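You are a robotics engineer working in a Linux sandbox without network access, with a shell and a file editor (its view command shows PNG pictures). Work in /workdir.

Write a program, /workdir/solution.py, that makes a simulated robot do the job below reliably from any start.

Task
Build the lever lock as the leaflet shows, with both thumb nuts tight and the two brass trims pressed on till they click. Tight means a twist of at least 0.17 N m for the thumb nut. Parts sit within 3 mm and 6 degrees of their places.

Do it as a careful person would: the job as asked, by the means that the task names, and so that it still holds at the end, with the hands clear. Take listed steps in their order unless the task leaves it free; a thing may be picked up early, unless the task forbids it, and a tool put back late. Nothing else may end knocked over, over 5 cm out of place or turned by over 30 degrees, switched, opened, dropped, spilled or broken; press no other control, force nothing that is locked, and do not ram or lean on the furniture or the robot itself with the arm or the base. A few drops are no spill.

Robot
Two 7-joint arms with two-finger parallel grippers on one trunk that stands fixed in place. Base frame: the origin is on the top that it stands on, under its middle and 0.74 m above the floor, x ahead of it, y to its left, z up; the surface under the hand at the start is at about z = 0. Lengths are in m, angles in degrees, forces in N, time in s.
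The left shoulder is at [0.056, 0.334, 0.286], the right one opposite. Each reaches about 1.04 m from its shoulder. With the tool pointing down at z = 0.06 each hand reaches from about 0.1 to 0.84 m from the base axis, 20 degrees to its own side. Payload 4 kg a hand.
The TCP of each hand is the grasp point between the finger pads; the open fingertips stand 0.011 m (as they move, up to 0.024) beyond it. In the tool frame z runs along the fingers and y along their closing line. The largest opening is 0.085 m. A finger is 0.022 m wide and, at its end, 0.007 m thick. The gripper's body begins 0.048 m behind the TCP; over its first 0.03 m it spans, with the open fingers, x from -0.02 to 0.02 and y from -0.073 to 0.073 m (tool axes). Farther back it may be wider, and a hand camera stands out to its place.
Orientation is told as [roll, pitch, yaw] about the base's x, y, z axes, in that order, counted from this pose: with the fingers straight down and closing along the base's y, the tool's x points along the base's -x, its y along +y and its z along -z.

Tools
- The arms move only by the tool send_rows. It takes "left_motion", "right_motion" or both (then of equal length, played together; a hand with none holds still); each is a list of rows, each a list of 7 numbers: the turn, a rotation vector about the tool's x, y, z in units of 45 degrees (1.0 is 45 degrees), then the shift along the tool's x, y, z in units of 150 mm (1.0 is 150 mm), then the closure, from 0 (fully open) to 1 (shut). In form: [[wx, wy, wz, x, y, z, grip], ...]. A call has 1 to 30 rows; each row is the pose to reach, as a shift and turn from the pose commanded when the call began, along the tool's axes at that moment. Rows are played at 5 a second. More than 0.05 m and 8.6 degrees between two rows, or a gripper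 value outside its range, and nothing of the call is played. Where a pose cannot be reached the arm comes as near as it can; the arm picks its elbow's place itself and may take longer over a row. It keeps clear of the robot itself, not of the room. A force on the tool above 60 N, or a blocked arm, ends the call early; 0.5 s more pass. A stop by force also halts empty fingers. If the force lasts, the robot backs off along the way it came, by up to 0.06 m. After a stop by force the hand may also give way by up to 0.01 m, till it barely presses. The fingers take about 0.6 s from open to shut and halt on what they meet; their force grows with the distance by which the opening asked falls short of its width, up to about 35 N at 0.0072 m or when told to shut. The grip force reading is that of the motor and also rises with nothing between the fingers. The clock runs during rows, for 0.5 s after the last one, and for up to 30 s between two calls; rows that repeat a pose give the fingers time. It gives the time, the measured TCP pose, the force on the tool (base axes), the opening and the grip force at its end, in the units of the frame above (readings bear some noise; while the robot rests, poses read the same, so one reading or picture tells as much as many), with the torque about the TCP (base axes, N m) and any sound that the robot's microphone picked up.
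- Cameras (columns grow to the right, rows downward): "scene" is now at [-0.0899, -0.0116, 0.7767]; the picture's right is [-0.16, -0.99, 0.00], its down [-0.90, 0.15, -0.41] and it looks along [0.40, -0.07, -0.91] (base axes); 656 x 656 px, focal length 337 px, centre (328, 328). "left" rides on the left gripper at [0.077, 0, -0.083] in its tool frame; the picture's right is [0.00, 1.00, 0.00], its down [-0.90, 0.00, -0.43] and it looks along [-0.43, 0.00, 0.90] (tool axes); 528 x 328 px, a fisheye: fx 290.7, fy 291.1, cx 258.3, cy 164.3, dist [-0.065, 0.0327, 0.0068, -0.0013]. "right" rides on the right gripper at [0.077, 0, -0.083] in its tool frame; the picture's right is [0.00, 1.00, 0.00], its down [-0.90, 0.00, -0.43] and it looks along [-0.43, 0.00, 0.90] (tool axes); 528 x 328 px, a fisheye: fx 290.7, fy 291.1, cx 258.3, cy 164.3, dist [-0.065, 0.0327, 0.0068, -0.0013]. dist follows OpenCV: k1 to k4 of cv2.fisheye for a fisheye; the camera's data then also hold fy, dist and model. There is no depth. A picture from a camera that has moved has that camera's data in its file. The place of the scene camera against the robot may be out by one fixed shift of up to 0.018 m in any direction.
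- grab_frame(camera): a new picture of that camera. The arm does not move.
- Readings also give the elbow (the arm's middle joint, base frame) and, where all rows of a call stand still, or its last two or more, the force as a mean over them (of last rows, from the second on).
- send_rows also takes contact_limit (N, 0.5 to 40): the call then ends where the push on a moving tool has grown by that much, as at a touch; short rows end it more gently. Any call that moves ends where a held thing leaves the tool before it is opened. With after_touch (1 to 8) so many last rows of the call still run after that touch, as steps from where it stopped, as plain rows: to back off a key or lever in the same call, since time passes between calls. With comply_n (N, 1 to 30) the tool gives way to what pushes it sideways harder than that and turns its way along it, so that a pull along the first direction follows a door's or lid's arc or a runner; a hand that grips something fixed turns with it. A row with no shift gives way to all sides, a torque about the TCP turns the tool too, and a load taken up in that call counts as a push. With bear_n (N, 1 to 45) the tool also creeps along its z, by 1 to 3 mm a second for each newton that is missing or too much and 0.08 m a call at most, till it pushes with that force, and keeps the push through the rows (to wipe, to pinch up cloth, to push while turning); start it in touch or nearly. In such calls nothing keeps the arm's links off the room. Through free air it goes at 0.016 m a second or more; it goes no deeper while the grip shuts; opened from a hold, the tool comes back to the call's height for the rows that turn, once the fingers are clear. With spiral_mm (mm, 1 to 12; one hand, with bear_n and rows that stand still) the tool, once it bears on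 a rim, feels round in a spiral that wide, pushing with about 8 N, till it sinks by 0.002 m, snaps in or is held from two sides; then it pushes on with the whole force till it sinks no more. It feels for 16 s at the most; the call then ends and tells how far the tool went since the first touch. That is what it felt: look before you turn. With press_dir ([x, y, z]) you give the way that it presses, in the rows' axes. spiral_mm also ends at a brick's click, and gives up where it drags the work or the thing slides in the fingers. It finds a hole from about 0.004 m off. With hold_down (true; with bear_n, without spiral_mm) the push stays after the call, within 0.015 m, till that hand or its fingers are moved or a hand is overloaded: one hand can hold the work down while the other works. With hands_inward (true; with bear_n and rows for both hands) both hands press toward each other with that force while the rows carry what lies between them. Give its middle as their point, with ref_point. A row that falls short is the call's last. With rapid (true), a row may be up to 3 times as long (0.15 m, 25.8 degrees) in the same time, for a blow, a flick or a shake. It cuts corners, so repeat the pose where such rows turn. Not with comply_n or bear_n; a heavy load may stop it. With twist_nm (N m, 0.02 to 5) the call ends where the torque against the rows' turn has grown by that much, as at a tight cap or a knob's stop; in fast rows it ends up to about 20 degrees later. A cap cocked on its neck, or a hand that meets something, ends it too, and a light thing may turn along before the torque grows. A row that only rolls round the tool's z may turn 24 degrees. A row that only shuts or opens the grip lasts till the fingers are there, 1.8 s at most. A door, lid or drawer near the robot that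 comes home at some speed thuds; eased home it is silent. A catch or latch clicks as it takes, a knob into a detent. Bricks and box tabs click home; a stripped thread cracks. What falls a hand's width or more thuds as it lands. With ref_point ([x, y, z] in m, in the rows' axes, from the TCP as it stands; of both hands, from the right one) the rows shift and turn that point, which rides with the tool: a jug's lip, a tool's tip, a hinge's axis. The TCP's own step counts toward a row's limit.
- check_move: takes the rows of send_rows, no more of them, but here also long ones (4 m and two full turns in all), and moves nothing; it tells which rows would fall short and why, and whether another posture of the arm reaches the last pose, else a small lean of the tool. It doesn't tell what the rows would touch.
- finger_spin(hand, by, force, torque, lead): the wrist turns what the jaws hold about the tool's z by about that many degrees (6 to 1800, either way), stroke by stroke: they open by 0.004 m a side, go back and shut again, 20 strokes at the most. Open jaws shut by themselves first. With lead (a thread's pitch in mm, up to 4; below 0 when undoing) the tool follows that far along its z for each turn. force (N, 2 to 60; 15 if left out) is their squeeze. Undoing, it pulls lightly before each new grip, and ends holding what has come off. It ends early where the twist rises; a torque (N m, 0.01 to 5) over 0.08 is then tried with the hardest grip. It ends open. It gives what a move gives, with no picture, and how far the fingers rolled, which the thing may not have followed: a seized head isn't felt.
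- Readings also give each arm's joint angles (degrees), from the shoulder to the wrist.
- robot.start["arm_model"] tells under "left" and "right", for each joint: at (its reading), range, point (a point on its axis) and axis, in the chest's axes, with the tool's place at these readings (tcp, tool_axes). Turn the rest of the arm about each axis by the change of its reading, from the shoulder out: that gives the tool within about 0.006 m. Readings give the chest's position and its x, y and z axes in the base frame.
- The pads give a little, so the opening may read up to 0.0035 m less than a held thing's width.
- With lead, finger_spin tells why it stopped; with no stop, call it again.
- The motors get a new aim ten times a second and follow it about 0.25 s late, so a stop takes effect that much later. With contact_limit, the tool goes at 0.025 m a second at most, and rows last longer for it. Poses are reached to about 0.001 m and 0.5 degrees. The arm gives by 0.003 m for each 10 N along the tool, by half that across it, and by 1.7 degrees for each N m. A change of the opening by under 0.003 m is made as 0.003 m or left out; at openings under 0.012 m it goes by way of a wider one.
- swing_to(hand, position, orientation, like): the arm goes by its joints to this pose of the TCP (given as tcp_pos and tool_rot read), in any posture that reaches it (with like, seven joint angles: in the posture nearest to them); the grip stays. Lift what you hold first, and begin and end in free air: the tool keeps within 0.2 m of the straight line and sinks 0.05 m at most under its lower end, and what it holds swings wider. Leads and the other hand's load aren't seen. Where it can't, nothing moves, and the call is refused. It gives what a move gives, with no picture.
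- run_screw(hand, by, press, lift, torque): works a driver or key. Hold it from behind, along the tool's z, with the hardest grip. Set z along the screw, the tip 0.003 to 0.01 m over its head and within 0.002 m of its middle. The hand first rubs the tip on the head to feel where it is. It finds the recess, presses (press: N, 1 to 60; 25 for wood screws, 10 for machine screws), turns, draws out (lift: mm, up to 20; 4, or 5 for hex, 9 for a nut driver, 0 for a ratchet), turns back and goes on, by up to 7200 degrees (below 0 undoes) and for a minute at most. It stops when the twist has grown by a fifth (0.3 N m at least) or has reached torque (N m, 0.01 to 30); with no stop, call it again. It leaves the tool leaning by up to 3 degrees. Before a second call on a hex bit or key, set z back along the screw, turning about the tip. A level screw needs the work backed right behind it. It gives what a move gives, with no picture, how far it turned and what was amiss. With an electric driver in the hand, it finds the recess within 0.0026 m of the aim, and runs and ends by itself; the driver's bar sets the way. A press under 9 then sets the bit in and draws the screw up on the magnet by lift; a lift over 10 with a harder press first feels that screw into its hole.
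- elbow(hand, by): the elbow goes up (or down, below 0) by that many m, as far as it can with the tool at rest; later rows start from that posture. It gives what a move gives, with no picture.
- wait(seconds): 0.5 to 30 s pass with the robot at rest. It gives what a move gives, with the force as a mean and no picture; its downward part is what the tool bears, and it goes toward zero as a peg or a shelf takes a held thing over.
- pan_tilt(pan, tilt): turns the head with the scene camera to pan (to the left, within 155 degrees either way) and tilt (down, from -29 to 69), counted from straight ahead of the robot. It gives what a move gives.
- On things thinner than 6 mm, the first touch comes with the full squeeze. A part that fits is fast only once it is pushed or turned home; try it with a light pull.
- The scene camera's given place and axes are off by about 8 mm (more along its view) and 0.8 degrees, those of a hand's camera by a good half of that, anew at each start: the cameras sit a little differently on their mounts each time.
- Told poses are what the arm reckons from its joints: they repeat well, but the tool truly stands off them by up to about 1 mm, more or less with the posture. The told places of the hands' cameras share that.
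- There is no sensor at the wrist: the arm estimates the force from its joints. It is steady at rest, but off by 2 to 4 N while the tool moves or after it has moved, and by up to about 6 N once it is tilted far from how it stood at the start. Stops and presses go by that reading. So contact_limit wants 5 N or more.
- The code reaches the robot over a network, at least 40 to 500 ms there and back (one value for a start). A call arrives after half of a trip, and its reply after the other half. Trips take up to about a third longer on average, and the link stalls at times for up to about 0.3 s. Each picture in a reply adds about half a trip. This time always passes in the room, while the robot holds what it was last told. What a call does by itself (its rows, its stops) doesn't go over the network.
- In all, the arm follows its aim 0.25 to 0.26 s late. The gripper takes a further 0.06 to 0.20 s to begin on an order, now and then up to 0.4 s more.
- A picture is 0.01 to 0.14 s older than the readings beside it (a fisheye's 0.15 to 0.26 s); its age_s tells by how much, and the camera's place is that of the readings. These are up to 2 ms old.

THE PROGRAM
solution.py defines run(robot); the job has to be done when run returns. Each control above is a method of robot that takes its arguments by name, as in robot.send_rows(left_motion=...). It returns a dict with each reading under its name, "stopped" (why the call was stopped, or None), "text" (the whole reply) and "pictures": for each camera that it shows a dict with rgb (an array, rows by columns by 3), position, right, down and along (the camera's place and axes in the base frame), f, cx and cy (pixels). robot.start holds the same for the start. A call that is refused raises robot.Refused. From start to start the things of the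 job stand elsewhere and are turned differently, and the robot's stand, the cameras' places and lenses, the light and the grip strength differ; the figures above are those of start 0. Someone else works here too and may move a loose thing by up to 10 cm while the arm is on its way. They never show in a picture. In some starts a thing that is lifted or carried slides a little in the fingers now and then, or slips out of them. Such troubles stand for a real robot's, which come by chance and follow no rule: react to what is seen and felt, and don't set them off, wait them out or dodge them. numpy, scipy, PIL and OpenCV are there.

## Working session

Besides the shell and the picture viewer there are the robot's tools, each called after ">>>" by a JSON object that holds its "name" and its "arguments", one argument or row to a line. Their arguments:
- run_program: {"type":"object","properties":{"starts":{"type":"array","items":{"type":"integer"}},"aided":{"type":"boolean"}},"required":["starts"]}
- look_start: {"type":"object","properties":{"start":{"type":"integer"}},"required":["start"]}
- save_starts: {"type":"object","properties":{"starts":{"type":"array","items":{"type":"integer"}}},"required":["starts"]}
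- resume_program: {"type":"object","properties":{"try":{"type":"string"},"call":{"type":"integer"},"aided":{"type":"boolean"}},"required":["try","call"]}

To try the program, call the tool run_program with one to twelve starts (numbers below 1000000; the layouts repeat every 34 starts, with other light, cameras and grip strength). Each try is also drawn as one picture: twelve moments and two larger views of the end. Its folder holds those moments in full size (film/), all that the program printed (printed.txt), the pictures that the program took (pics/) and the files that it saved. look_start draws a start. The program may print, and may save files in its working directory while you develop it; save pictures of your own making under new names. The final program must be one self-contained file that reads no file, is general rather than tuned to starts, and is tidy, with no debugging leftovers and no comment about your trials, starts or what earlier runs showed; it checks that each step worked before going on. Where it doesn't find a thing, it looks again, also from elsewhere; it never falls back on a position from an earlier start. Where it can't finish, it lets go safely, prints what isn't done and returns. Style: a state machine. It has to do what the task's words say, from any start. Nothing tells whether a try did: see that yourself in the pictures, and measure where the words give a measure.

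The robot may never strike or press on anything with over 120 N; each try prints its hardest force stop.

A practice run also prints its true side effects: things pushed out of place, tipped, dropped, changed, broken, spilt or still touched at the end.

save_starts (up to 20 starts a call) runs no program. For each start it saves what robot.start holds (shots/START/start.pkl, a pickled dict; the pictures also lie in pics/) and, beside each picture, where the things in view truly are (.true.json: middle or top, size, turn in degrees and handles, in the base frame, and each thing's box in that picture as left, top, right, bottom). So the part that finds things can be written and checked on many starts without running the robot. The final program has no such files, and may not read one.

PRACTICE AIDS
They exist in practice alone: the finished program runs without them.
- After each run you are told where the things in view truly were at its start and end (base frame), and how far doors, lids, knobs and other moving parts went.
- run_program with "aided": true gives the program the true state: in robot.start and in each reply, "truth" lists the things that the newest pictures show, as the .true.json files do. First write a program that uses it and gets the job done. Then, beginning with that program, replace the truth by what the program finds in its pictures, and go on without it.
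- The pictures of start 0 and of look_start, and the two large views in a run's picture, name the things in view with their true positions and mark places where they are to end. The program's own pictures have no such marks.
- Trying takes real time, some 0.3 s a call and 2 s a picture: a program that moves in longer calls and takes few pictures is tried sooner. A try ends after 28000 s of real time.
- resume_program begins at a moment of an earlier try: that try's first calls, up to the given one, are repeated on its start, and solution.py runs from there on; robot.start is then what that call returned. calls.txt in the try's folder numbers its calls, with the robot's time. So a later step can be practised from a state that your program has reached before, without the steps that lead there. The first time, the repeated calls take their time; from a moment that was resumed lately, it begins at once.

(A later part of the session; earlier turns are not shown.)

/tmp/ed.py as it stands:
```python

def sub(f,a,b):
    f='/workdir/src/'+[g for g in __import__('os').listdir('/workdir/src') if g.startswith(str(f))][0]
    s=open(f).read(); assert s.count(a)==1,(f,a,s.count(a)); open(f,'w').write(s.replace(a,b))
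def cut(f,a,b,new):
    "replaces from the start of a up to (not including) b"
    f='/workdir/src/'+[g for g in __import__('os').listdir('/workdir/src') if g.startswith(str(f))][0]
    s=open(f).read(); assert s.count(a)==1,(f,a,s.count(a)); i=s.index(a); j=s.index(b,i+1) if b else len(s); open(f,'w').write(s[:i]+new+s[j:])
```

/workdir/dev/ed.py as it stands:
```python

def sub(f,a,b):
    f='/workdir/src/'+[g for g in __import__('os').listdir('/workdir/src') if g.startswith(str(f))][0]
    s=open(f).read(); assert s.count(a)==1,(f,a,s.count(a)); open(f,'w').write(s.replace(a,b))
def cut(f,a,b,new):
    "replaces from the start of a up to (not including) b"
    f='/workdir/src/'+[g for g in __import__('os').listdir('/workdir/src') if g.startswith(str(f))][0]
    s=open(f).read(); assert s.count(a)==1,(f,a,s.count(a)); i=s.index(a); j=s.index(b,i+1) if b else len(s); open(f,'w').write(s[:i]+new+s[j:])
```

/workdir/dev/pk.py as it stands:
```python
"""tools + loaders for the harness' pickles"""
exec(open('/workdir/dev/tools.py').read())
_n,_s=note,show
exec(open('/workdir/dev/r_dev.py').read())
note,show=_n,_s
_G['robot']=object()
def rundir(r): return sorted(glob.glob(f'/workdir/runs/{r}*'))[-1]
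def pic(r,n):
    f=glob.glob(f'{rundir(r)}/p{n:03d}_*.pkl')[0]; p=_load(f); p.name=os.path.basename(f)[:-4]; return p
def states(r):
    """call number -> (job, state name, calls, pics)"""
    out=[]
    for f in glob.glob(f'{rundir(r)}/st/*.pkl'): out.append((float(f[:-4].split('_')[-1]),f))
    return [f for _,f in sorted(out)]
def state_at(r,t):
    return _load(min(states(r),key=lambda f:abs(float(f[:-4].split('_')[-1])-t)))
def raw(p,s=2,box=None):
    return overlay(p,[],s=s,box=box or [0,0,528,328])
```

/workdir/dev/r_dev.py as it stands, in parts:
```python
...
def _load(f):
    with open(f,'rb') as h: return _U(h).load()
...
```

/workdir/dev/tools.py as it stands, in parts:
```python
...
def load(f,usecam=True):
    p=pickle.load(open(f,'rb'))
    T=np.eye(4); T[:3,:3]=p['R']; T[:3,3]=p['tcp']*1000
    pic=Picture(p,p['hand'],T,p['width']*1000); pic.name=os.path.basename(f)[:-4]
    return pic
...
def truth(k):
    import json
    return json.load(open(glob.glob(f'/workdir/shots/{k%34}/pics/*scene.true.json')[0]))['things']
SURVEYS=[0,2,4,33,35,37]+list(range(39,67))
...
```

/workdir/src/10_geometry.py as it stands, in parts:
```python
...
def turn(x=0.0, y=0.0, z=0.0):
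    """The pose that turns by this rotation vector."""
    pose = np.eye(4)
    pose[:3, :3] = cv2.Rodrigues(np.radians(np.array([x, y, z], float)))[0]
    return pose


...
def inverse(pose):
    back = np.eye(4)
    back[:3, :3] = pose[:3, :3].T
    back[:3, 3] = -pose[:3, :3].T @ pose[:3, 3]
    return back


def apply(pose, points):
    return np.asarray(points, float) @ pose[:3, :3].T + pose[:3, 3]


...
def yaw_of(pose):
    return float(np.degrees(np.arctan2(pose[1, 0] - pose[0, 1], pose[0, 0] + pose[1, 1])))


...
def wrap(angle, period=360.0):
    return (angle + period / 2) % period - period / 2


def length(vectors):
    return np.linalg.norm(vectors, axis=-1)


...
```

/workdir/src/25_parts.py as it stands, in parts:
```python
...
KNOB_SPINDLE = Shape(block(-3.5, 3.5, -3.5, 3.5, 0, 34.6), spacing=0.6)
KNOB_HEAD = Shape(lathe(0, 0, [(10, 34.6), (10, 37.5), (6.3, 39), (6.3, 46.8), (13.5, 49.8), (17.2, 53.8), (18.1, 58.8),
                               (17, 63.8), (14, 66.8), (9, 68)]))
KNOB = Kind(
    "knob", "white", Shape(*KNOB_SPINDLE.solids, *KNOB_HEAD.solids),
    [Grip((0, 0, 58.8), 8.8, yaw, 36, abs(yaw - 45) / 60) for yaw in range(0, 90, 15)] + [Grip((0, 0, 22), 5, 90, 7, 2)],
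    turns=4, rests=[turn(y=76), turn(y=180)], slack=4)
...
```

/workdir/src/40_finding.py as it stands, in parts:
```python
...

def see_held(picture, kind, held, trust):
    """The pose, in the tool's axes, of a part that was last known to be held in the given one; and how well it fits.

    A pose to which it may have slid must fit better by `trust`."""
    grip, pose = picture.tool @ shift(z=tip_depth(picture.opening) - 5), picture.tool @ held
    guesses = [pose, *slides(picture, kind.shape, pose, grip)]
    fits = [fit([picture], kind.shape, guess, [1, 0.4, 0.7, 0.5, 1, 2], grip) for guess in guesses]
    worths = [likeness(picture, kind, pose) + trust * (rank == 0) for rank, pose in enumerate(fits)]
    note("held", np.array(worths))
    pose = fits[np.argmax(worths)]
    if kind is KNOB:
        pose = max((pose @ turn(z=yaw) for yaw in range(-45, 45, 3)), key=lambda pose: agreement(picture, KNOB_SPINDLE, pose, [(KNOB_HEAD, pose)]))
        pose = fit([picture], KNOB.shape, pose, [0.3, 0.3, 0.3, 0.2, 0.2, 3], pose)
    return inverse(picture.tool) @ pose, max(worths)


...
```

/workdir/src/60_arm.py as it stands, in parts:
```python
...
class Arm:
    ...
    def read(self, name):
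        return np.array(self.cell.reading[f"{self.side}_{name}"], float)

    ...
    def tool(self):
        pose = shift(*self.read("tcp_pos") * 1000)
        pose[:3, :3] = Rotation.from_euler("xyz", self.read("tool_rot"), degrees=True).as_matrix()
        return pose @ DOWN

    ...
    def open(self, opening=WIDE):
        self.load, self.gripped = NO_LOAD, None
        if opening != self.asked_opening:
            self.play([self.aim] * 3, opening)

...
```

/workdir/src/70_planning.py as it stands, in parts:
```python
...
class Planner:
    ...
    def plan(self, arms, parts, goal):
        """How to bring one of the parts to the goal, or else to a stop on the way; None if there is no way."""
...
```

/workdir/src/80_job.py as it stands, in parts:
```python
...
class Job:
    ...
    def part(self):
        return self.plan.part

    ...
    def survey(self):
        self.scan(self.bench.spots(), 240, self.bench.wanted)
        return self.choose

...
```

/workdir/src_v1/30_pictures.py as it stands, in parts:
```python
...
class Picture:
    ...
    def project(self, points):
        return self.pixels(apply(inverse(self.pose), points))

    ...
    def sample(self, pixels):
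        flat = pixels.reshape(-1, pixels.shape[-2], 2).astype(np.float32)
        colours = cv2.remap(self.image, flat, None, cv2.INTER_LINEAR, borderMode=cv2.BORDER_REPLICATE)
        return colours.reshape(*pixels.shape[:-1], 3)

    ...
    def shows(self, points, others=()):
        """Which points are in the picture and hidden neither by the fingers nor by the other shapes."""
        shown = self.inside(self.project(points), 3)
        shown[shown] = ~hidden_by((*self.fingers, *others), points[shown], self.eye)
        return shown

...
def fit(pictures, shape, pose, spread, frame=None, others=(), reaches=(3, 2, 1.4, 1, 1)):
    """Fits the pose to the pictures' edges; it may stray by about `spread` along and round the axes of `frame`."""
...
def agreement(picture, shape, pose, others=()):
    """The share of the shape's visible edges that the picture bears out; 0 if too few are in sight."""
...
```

View /workdir/v/m.png

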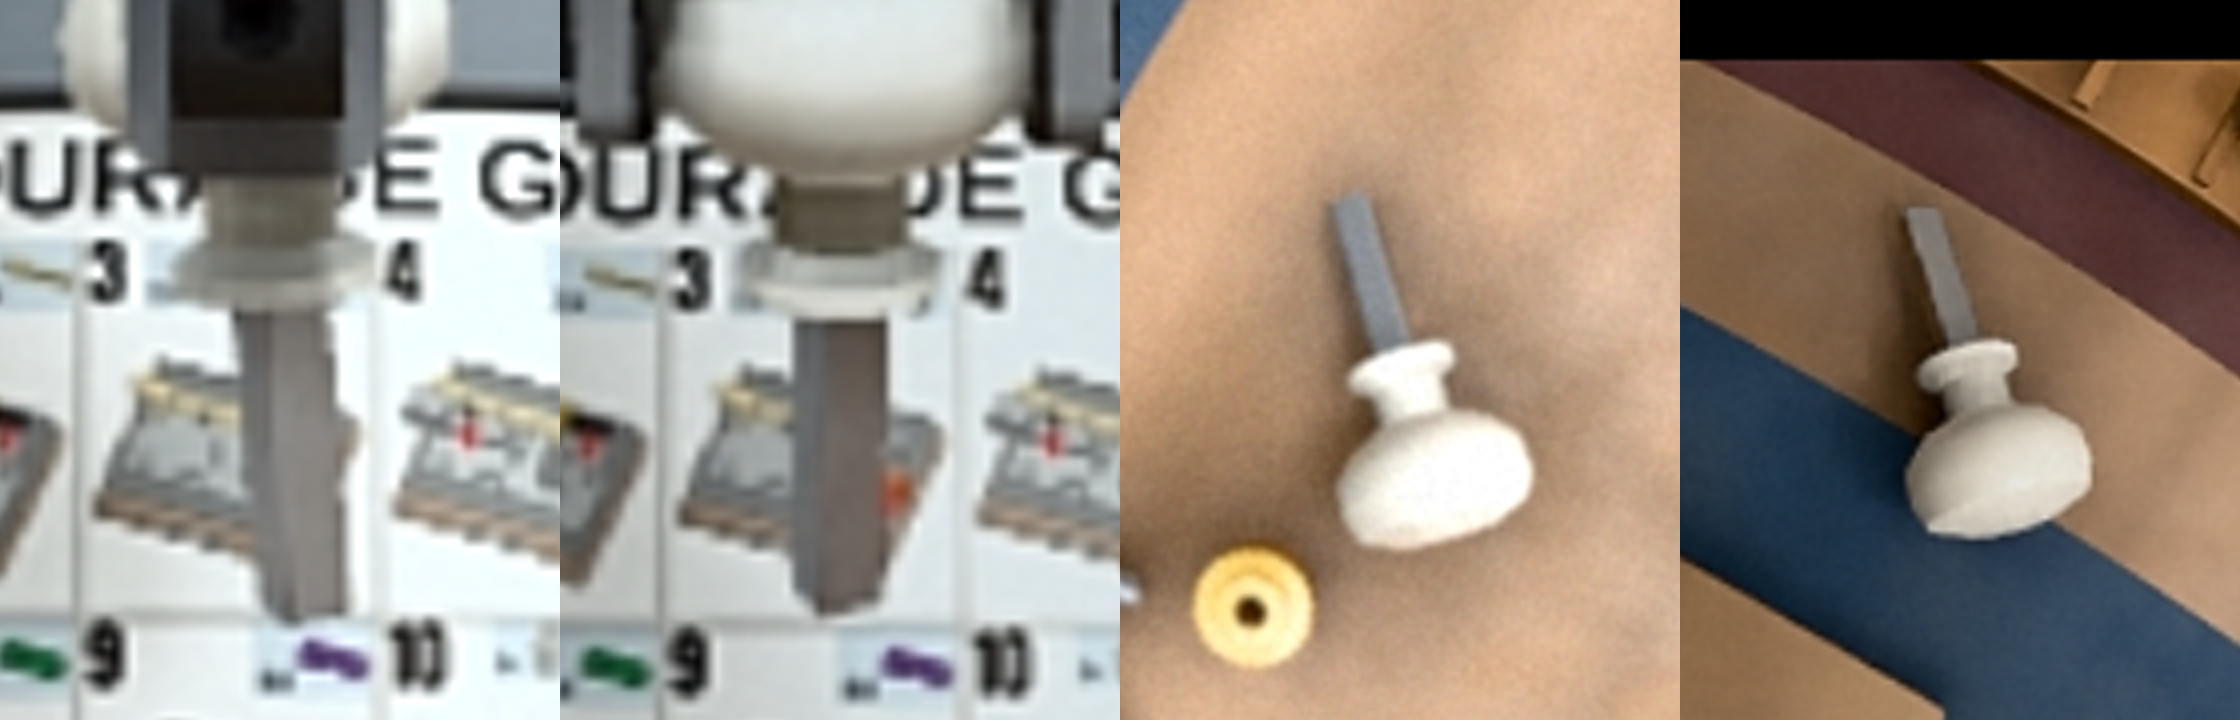

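```bash
cd /workdir && python - <<'E'
exec(open('/workdir/dev/ed.py').read())
cut(40,'    if kind is KNOB:\n        pose = max(','    return inverse(picture.tool) @ pose','''    if kind is KNOB:
        pose = see_spindle([picture], pose)
''')
sub(40,'def see_held(','''def see_spindle(pictures, pose):
    """The knob's pose with the turn of its square spindle measured: roughly by all its edges, and then, where
    a picture shows it cornerwise, by where the near edge lies between the two outlines."""
    head = [(KNOB_HEAD, pose)]
    pose = max((pose @ turn(z=yaw) for yaw in range(-45, 45, 3)),
               key=lambda turned: sum(agreement(picture, KNOB_SPINDLE, turned, head) for picture in pictures))
    across, changes = np.arange(-7.5, 7.6, 0.1), []
    for picture in pictures:
        bearing = np.degrees(np.arctan2(*apply(inverse(pose), picture.eye)[1::-1]))
        angle = np.radians(wrap(45 - bearing, 90))
        strip = apply(pose @ turn(z=bearing), np.stack(np.broadcast_arrays(0, across, np.arange(2.5, 32, 0.5)[:, None]), -1))
        strip = strip[picture.shows(strip[:, len(across) // 2], head)][:-3]
        if abs(angle) < 0.45 and len(strip) > 4:
            steepness = length(np.gradient(picture.sample(picture.project(strip)).mean(0), axis=0)) ** 2 + 1e-9
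            edges = 5 * np.array([-np.cos(angle), np.sin(angle), np.cos(angle)])
            for _ in range(8):
                weights = steepness * np.exp(-((across - edges[:, None]) / 1.7) ** 4)
                edges = weights @ across / weights.sum(1)
            changes.append(np.arctan2(2 * edges[1] - edges[0] - edges[2], edges[2] - edges[0]) - angle)
    return pose @ turn(z=np.degrees(np.median(changes or 0)))


def see_held(''')
E
cat > /tmp/k.py <<'E'
exec(open('/workdir/dev/pk.py').read())
for s,true in ((106,0),(115,-1.3),(130,2.6)):
    r=f'024_start{s}'
    sts=[_load(f) for f in states(r)[-12:]]
    job,name,calls,n=[x for x in sts if x[1]=='align'][-1]
    p=pic(r,n+1); pose=p.tool@job.plan.held
    h,w=see_held(p,KNOB,job.plan.held,.25)
    q=pic(r,n); T=see_spindle([q],job.plan.part.pose)
    print(s,true,'held %.1f'%-yaw_of(inverse(pose)@p.tool@h),'| bench',yaw_of(job.plan.part.pose),yaw_of(T),{106:-45,115:-29,130:78}[s])
errs=[]
for k in SURVEYS:
    tr=[t for t in truth(k) if t['name']=='spindle knob'][0]
    if tr['tilt']>5: continue
    d=pickle.load(open(f'/workdir/dev/bench/{k%34}.pkl','rb')); T=[T for n,T,w,_ in d['loose'] if n=='knob'][0]
    pics,_=survey(k); pics=[p for p in pics if p.shows(apply(T,[[0,0,8]]),[(KNOB_HEAD,T)]).all() and length(p.eye-T[:3,3])<430]
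    if pics:
        U=see_spindle(pics,fit(pics,KNOB.shape,T,[2,2,0,0,0,0])); errs.append((round(wrap(yaw_of(T)-tr['yaw'],90)),round(wrap(yaw_of(U)-tr['yaw'],90)),len(pics)))
print(errs)
E
OMP_NUM_THREADS=1 python /tmp/k.py
```

```text
106 0 held -9.4 | bench 44.86024105594054 43.810306465299504 -45
115 -1.3 held 3.4 | bench 59.94472814762535 61.561000519778496 -29
130 2.6 held -1.4 | bench 81.58942613615025 54.58942613615025 78
[(8, 20, 2), (-8, 38, 2), (-3, 3, 1), (-40, 28, 1), (-39, 9, 1), (-12, 0, 1), (-11, 11, 3), (-1, 3, 2), (7, -23, 2), (-4, -35, 3), (-17, -22, 1), (-5, 7, 1), (27, 27, 2), (11, 8, 1), (4, 12, 3), (-14, -1, 2), (13, 4, 1), (-45, -20, 2), (-1, -2, 1), (13, -9, 1), (37, 14, 2), (9, 3, 1), (-4, 28, 3), (9, -3, 2), (-2, -6, 2), (5, 2, 2), (4, -2, 1), (21, -2, 1), (7, -23, 1), (3, -3, 2)]
```

```bash
cd /workdir; wc -l src/*.py; ls runs | tail -12; nproc
```

```text
   286 src/10_geometry.py
   103 src/20_shapes.py
   156 src/25_parts.py
   317 src/30_pictures.py
   301 src/40_finding.py
   291 src/50_limb.py
   204 src/60_arm.py
    62 src/65_views.py
   209 src/70_planning.py
   365 src/80_job.py
  2294 total
022_start2
022_start4
023_start12
023_start25
023_start28
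023_start6
024_start102
024_start104
024_start106
024_start108
024_start115
024_start130
2
```

```bash
cd /workdir; cat src/80_job.py
```

```text
# ----------------------------------------------------------------------------------------------
# The job: a state machine in which each state is a method that gives the next one
# ----------------------------------------------------------------------------------------------

class Job:
    def __init__(self, robot):
        self.cell = Cell(robot)
        self.lookout = Lookout(self.cell)
        self.bench = self.planner = self.plan = None
        self.lost, self.goal, self.entry, self.pressed = None, None, 0.0, False
        self.tries = collections.Counter()

    def run(self, state):
        while state:
            try:
                state = state()
            except Slipped as trouble:
                print(f"{self.kind.name}: {trouble}")
                self.bench.loose.remove(self.part)
                self.lost, state = self.arm.tool[:3, 3], self.recover
            except Trouble as trouble:
                print(f"{self.kind.name}: {trouble}")
                state = self.recover
            except Stuck as reason:
                print(f"{self.kind.name}: {reason}")
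                state = self.give_up

    @property
    def arm(self):
        return self.plan.arm

    @property
    def part(self):
        return self.plan.part

    @property
    def step(self):
        return STEPS[min(len(self.bench.fitted), len(STEPS) - 1) if self.bench else 0]

    @property
    def kind(self):
        return self.step[0]

    def seat(self, case):
        """The pose in which the next part is let go."""
        return case @ shift(z=self.kind.drop) @ self.step[1]

    def count(self, what, limit):
        self.tries[what] += 1
        if self.tries[what] > limit:
            raise Stuck(f"too many tries to {what}")
        return self.tries[what]

    # Looking round

    def find_case(self):
        turn_of_head = (None, 0, 40, -40)[self.count("find the case", 4) - 1]
        reply = self.cell.reading
        if turn_of_head is not None:
            self.cell.call("pan_tilt", pan=turn_of_head, tilt=60)
            reply = self.cell.call("grab_frame", camera="scene")
        limbs = [arm.limb for arm in self.cell.arms]
        for _, guess in case_guesses(Picture(reply["pictures"]["scene"], "scene"))[:3]:
            self.cell.room = Room(level(guess), limbs)
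            picture, _ = self.lookout.look(apply(level(guess), grid((-90, 0, 90), (-80, 0, 80), 30)), 160, sight=300)
            case, worth = see_case(picture, level(guess), 30)
            note("case", case[:3, 3], yaw_of(case), worth)
            if worth > 0.45:
                self.cell.room = Room(level(case), limbs)
                self.bench = Bench(level(case), self.cell.room)
                self.planner = Planner(self.bench)
                self.bench.observe(picture)
                return self.survey
        return self.find_case

    def scan(self, spots, height, kinds):
        """Looks at the spots until all parts of these kinds have been seen for sure."""
        while len(spots) > 2 and set(kinds) & set(self.bench.missing()):
            try:
                picture, shown = self.lookout.look(spots, height, sight=1.9 * height)
            except NoWay:
                return
            self.bench.observe(picture)
            note("scan", len(spots), shown.sum(), [kind.name for kind in self.bench.missing()])
            if not shown.any():
                return
            spots = spots[~shown]

    def survey(self):
        self.scan(self.bench.spots(), 240, self.bench.wanted)
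        return self.choose

    def seek(self):
        """Looks for the next part round the place where it was lost, then everywhere, then from nearer."""
        self.count("find it", 8)
        spots = self.bench.spots()
        if self.lost is None:
            self.scan(spots, (240, 170, 200, 150)[self.count("search the bench", 4) - 1], [self.kind])
        else:
            self.scan(spots[length((spots - self.lost)[:, :2]) < 130], 190, [self.kind])
            self.lost = None
        return self.seek if len(self.bench.of_kind(self.kind)) < self.bench.wanted.count(self.kind) else self.choose

    # Taking a part

    def choose(self):
        if len(self.bench.fitted) == len(STEPS):
            return self.finish
        parts = self.bench.of_kind(self.kind)
        if not parts:
            return self.seek
        willing = [arm for arm in self.cell.arms if self.tries[arm.side] <= self.tries[self.cell.other(arm).side] + 1]
        goal = self.seat(self.bench.case)
        plan = self.planner.plan(willing, parts, goal) or (len(willing) < 2 and self.planner.plan(self.cell.arms, parts, goal))
        if not plan:
            self.count("find a way to take it", 2)
            self.lost = parts[0].middle
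            self.bench.refute(parts[0])
            return self.seek
        self.plan = plan
        note("plan", self.kind.name, self.arm.side, plan.cost, plan.final, 180 - tilt_of(plan.take.tool), 180 - tilt_of(plan.put.tool), plan.take.cost, plan.put.cost)
        return self.approach

    def hover(self, tool, lift, least):
        """The pose at least `lift` over this one where the fingers can open, and how far they can: `least` or more."""
        headroom = Relief(tool[:3, 3], self.bench.things()).headroom(apply(tool, hand_points(WIDE, 50, 15)), 6)
        pose = shift(z=max(lift, 6 - headroom)) @ tool
        clear = (opening for opening in (WIDE, 65, 45) if self.cell.room.clearance(apply(pose, hand_points(opening))) > 5)
        return pose, max(least, next(clear, least))

    def approach(self):
        """Goes over the part and looks whether it still lies as it did."""
        self.count("get at it", 14)
        arm, part, take = self.arm, self.part, self.plan.take
        hover, opening = self.hover(take.tool, 45, take.opening)
        if opening < arm.asked_opening:
            arm.open(opening)
        self.cell.travel(arm, [raised(hover), hover, take.tool])
        arm.move(hover, opening, step=25, rest=1)
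        picture = arm.look()
        now = self.bench.track(picture, part)
        if part.kind not in (COVER, KEY):
            now = max(now, self.bench.recognise(picture, part.kind, part.middle), key=lambda sighting: sighting.worth)
        note("close look", now.worth, (inverse(part.pose) @ now.pose)[:3, 3], rotation_vector(inverse(part.pose) @ now.pose))
        if now.worth < 0.42:
            self.lost = part.middle
            self.bench.refute(part)
            self.bench.observe(picture)
            return self.seek
        part.pose, part.worth, part.eye = now.pose, max(now.worth, Bench.SURE + 0.01), now.eye
        self.bench.observe(picture, part)
        again = self.planner.stand(self.plan, part.pose)
        if again and again.cost < take.cost + 1 and np.all(apart(again.tool, take.tool) < (15, 25)):
            self.plan = self.plan._replace(take=again)
            return self.grasp
        state = self.choose()
        if state == self.approach and self.part is part and self.arm is arm:
            if np.all(apart(self.plan.take.tool, take.tool) < (15, 25)):
                return self.grasp
        return state

    def grasp(self):
        arm, take, width = self.arm, self.plan.take, self.plan.width
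        arm.move(self.hover(take.tool, 30, take.opening)[0], take.opening, step=15, rest=2)
        fingers = apply(take.tool, hand_points(take.opening))
        depth = -Relief(take.tool[:3, 3], self.bench.things()).headroom(fingers, 12)
        arm.move(shift(z=min(max(depth, 0) + 8, arm.aim[2, 3] - take.tool[2, 3])) @ take.tool, step=6)
        arm.feel(take.tool, step=2)
        off = (inverse(arm.tool) @ take.tool)[:3, 3]
        note("down", off, take.opening, arm.opening)
        if arm.tool[2, 3] - take.tool[2, 3] > 2.5:
            raise Trouble("the fingers met something beside it")
        if not arm.close_on(width):
            note("closed", arm.opening, width)
            arm.open(take.opening)
            raise Trouble("the fingers did not close on it")
        note("closed", arm.opening, width, arm.read("ft_force"))
        self.plan = self.plan._replace(held=shift(off[0], 0, off[2]) @ self.plan.held)
        arm.load, arm.gripped = load_of(self.kind, self.plan.held), arm.opening
        arm.move(shift(z=20) @ arm.aim, step=5)
        return self.carry

    # Putting it in its place

    def carry(self):
        arm, put = self.arm, self.plan.put
        points = np.r_[apply(put.pose, self.kind.shape.points), apply(put.tool, hand_points(self.plan.width))]
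        self.entry = max(4, -Relief(put.pose[:3, 3], self.bench.things(self.part)).headroom(points, 3))
        self.goal = put.pose
        above = shift(z=self.entry + 6) @ put.pose @ inverse(self.plan.held)
        turns = strokes(put.pose, put.tool) if self.plan.final and self.kind is NUT else []
        self.cell.bring(arm, [above, put.tool, *turns], apply(inverse(put.tool), points), self.bench.things(self.part))
        arm.move(above, step=6)
        self.tries["insert"] = 0
        return self.align if self.plan.final else self.insert

    def align(self):
        """Measures the case and the held part in one picture, so that the camera's own errors cancel."""
        arm, plan = self.arm, self.plan
        picture = arm.look()
        held, worth = see_held(picture, self.kind, plan.held, 0.05 if self.tries["insert"] else 0.25)
        case, borne_out = see_case(picture, self.bench.case, 0, [(self.kind.shape, arm.tool @ held)], self.bench.assembly())
        grip = shift(z=tip_depth(arm.opening) - 5); change = inverse(grip) @ held @ inverse(plan.held) @ grip
        note("align", borne_out, (inverse(self.bench.case) @ case)[:3, 3], "held", worth, change[:3, 3], rotation_vector(change))
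        show(picture, [(self.bench.assembly(), case), (self.kind.shape, arm.tool @ held)])
        if borne_out < 0.25 or np.any(apart(case, self.bench.case) > (4, 2)):
            case = self.bench.case
        self.plan = plan._replace(held=held)
        if np.any(apart(inverse(held), inverse(plan.held)) > (2.5, 4)):
            self.count("follow its slides", 8)
            put = self.planner.stand(self.plan, self.seat(self.bench.case), seat=True)
            note("slid", put and put.cost)
            if not put:
                return self.set_down
            self.plan = self.plan._replace(put=put)
            arm.load = load_of(self.kind, held)
            if np.any(apart(put.tool, plan.put.tool) > (15, 20)):
                return self.carry
        twin = inverse(self.seat(self.bench.case)) @ self.plan.put.pose
        self.goal = level(self.seat(case), self.seat(case)[2, 3]) @ twin
        return self.insert

    def insert(self):
        arm, target = self.arm, self.goal @ inverse(self.plan.held)
        above = shift(z=self.entry + 2) @ target
        arm.move(above, step=4)
        self.cell.sounds.clear()
        arm.feel(shift(z=-2) @ target)
        note("insert", (inverse(self.bench.case) @ arm.tool - inverse(self.bench.case) @ target)[:3, 3], arm.read("ft_force"))
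        if arm.tool[2, 3] - target[2, 3] > self.kind.slack and self.plan.final:
            self.tries["insert"] += 1
            arm.move(shift(z=4) @ above, step=4)
            if self.tries["insert"] > 4:
                raise Trouble("it does not go into its place")
            return self.align
        return self.screw if self.plan.final and self.kind is NUT else self.release

    def screw(self):
        """Runs the nut down in strokes round its stud, until the fingers slip on it under a firm twist."""
        arm, seated = self.arm, self.goal @ inverse(self.plan.held)
        height, half = arm.tool[2, 3] - seated[2, 3], STROKE / 2

        def sweep(start, end, z):
            return [about(self.goal, yaw) @ shift(z=z) @ seated for yaw in np.linspace(start, end, 13)]

        arm.play(sweep(0, -half, height - 1.5))
        arm.load, arm.gripped = NO_LOAD, None
        idle, firm = [0.0], 0
        while firm < 3 and height > -3:
            back, onward = sweep(-half, half, max(height, 0)), sweep(half, -half, max(height, 0) - 0.3)
            arm.play([arm.aim, *back, back[-1], *onward], [self.plan.put.opening] * 14 + [0] * 14)
            if not arm.holds(self.plan.width):
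                break
            height -= STROKE / 360 * PITCH
            firm += arm.twist - np.median(idle) > TIGHT and height < 3
            idle += [arm.twist] * bool(height > 3)
            note("~stroke", height, arm.twist, yaw_of(arm.tool @ inverse(arm.aim)), arm.read("wrist_torque")[2], arm.read("ft_force"), arm.opening)
        if firm < 3:
            arm.open(self.plan.put.opening)
            self.part.pose, self.part.eye = self.goal, self.goal[:3, 3] + 300 * UP
            raise Trouble("it did not run down tight")
        note("tight", height)
        return self.release

    def release(self):
        arm, opening = self.arm, self.plan.put.opening
        arm.play([arm.tool if self.kind.drop else arm.aim])
        arm.open(opening)
        self.part.pose = self.plan.put.pose
        self.pressed = "snap" in self.cell.sounds
        hover, opening = self.hover(arm.aim, 45, opening)
        arm.move(shift(z=15) @ arm.aim, step=4)
        arm.move(hover, step=12)
        if not self.plan.final:
            self.count("take it anew", 6)
            self.part.eye = self.part.middle + 300 * UP
            return self.choose
        self.part.pose = shift(z=-self.kind.drop) @ self.part.pose
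        arm.open(opening)
        return self.inspect

    def inspect(self):
        """Looks whether the part sits in its place."""
        kind, place = self.step
        picture, others = self.arm.look(), self.bench.lock()
        case, worth = see_case(picture, self.bench.case, 0, [(kind.shape, self.part.pose)], self.bench.assembly())
        pose = fit([picture], kind.shape, case @ place, [1.5, 1.5, 0.5, 0.5, 0.5, 3], others=others)
        off = inverse(case @ place) @ pose
        note("inspect", worth, agreement(picture, kind.shape, pose, others), likeness(picture, kind, pose, others), off[:3, 3], rotation_vector(off))
        show(picture, [(self.bench.assembly(), case), (kind.shape, pose)])
        self.goal = level(inverse(case) @ pose, place[2, 3])
        return self.press if kind in TRIMS and not self.pressed else self.note_done

    def press(self):
        """Pushes the trim with the shut fingertips, harder and harder, until it clicks."""
        arm, tool = self.planner.poke([self.arm, self.cell.other(self.arm)], Part(self.kind, shift(z=-0.5) @ self.bench.case @ self.goal))
        above = shift(z=12) @ tool
        self.cell.travel(arm, [raised(above), tool])
        arm.move(above, 0, step=15, rest=1)
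        arm.feel(shift(z=-4) @ tool)
        self.cell.sounds.clear()
        touch = arm.aim
        while "snap" not in self.cell.sounds and arm.read("ft_force")[2] < 52 and touch[2, 3] - arm.aim[2, 3] < 32:
            if arm.move(shift(z=-3 if arm.read("ft_force")[2] < 42 else -1.5) @ arm.aim, step=1, rest=1):
                break
        note("press", self.cell.sounds, arm.read("ft_force"), (arm.tool - tool)[:3, 3], 180 - tilt_of(tool))
        arm.move(above, step=5)
        arm.rise()
        if "snap" not in self.cell.sounds:
            raise Trouble("it did not click")
        return self.note_done

    def note_done(self):
        self.bench.loose.remove(self.part)
        self.bench.fitted.append((self.kind, self.goal))
        self.tries.clear()
        return self.choose

    # Troubles, and the end

    def recover(self):
        self.count("get over troubles", 10)
        if self.plan is None:
            return self.choose if self.bench else self.find_case
        if self.arm.gripped:
            self.tries[self.arm.side] += 1
            return self.set_down
        self.arm.move(shift(z=20) @ self.arm.tool, step=5)
        self.arm.rise()
        if self.tries["get over troubles"] > 1:
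            self.cell.stand_back(self.bench.case[:3, 3] + 200 * UP)
        if self.lost is not None:
            return self.seek
        self.tries[self.arm.side] += 1
        return self.choose

    def set_down(self):
        plan = self.planner.way_down(self.plan)
        if not plan:
            raise Stuck("there is no place to set it down")
        self.plan = plan
        return self.carry

    def give_up(self):
        for arm in self.cell.arms:
            with contextlib.suppress(Trouble):
                if arm.gripped:
                    arm.feel(shift(z=-arm.aim[2, 3]) @ arm.aim, step=3)
                    arm.open(arm.opening + 6)
            with contextlib.suppress(Trouble):
                arm.rise()
        left = STEPS[len(self.bench.fitted):] if self.bench else STEPS
        print("Not done:", ", ".join(kind.name for kind, _ in left))

    def finish(self):
        for arm in self.cell.arms:
            arm.rise()
        print("The lock is built.")


def run(robot):
    job = Job(robot)
    job.run(job.find_case)
```

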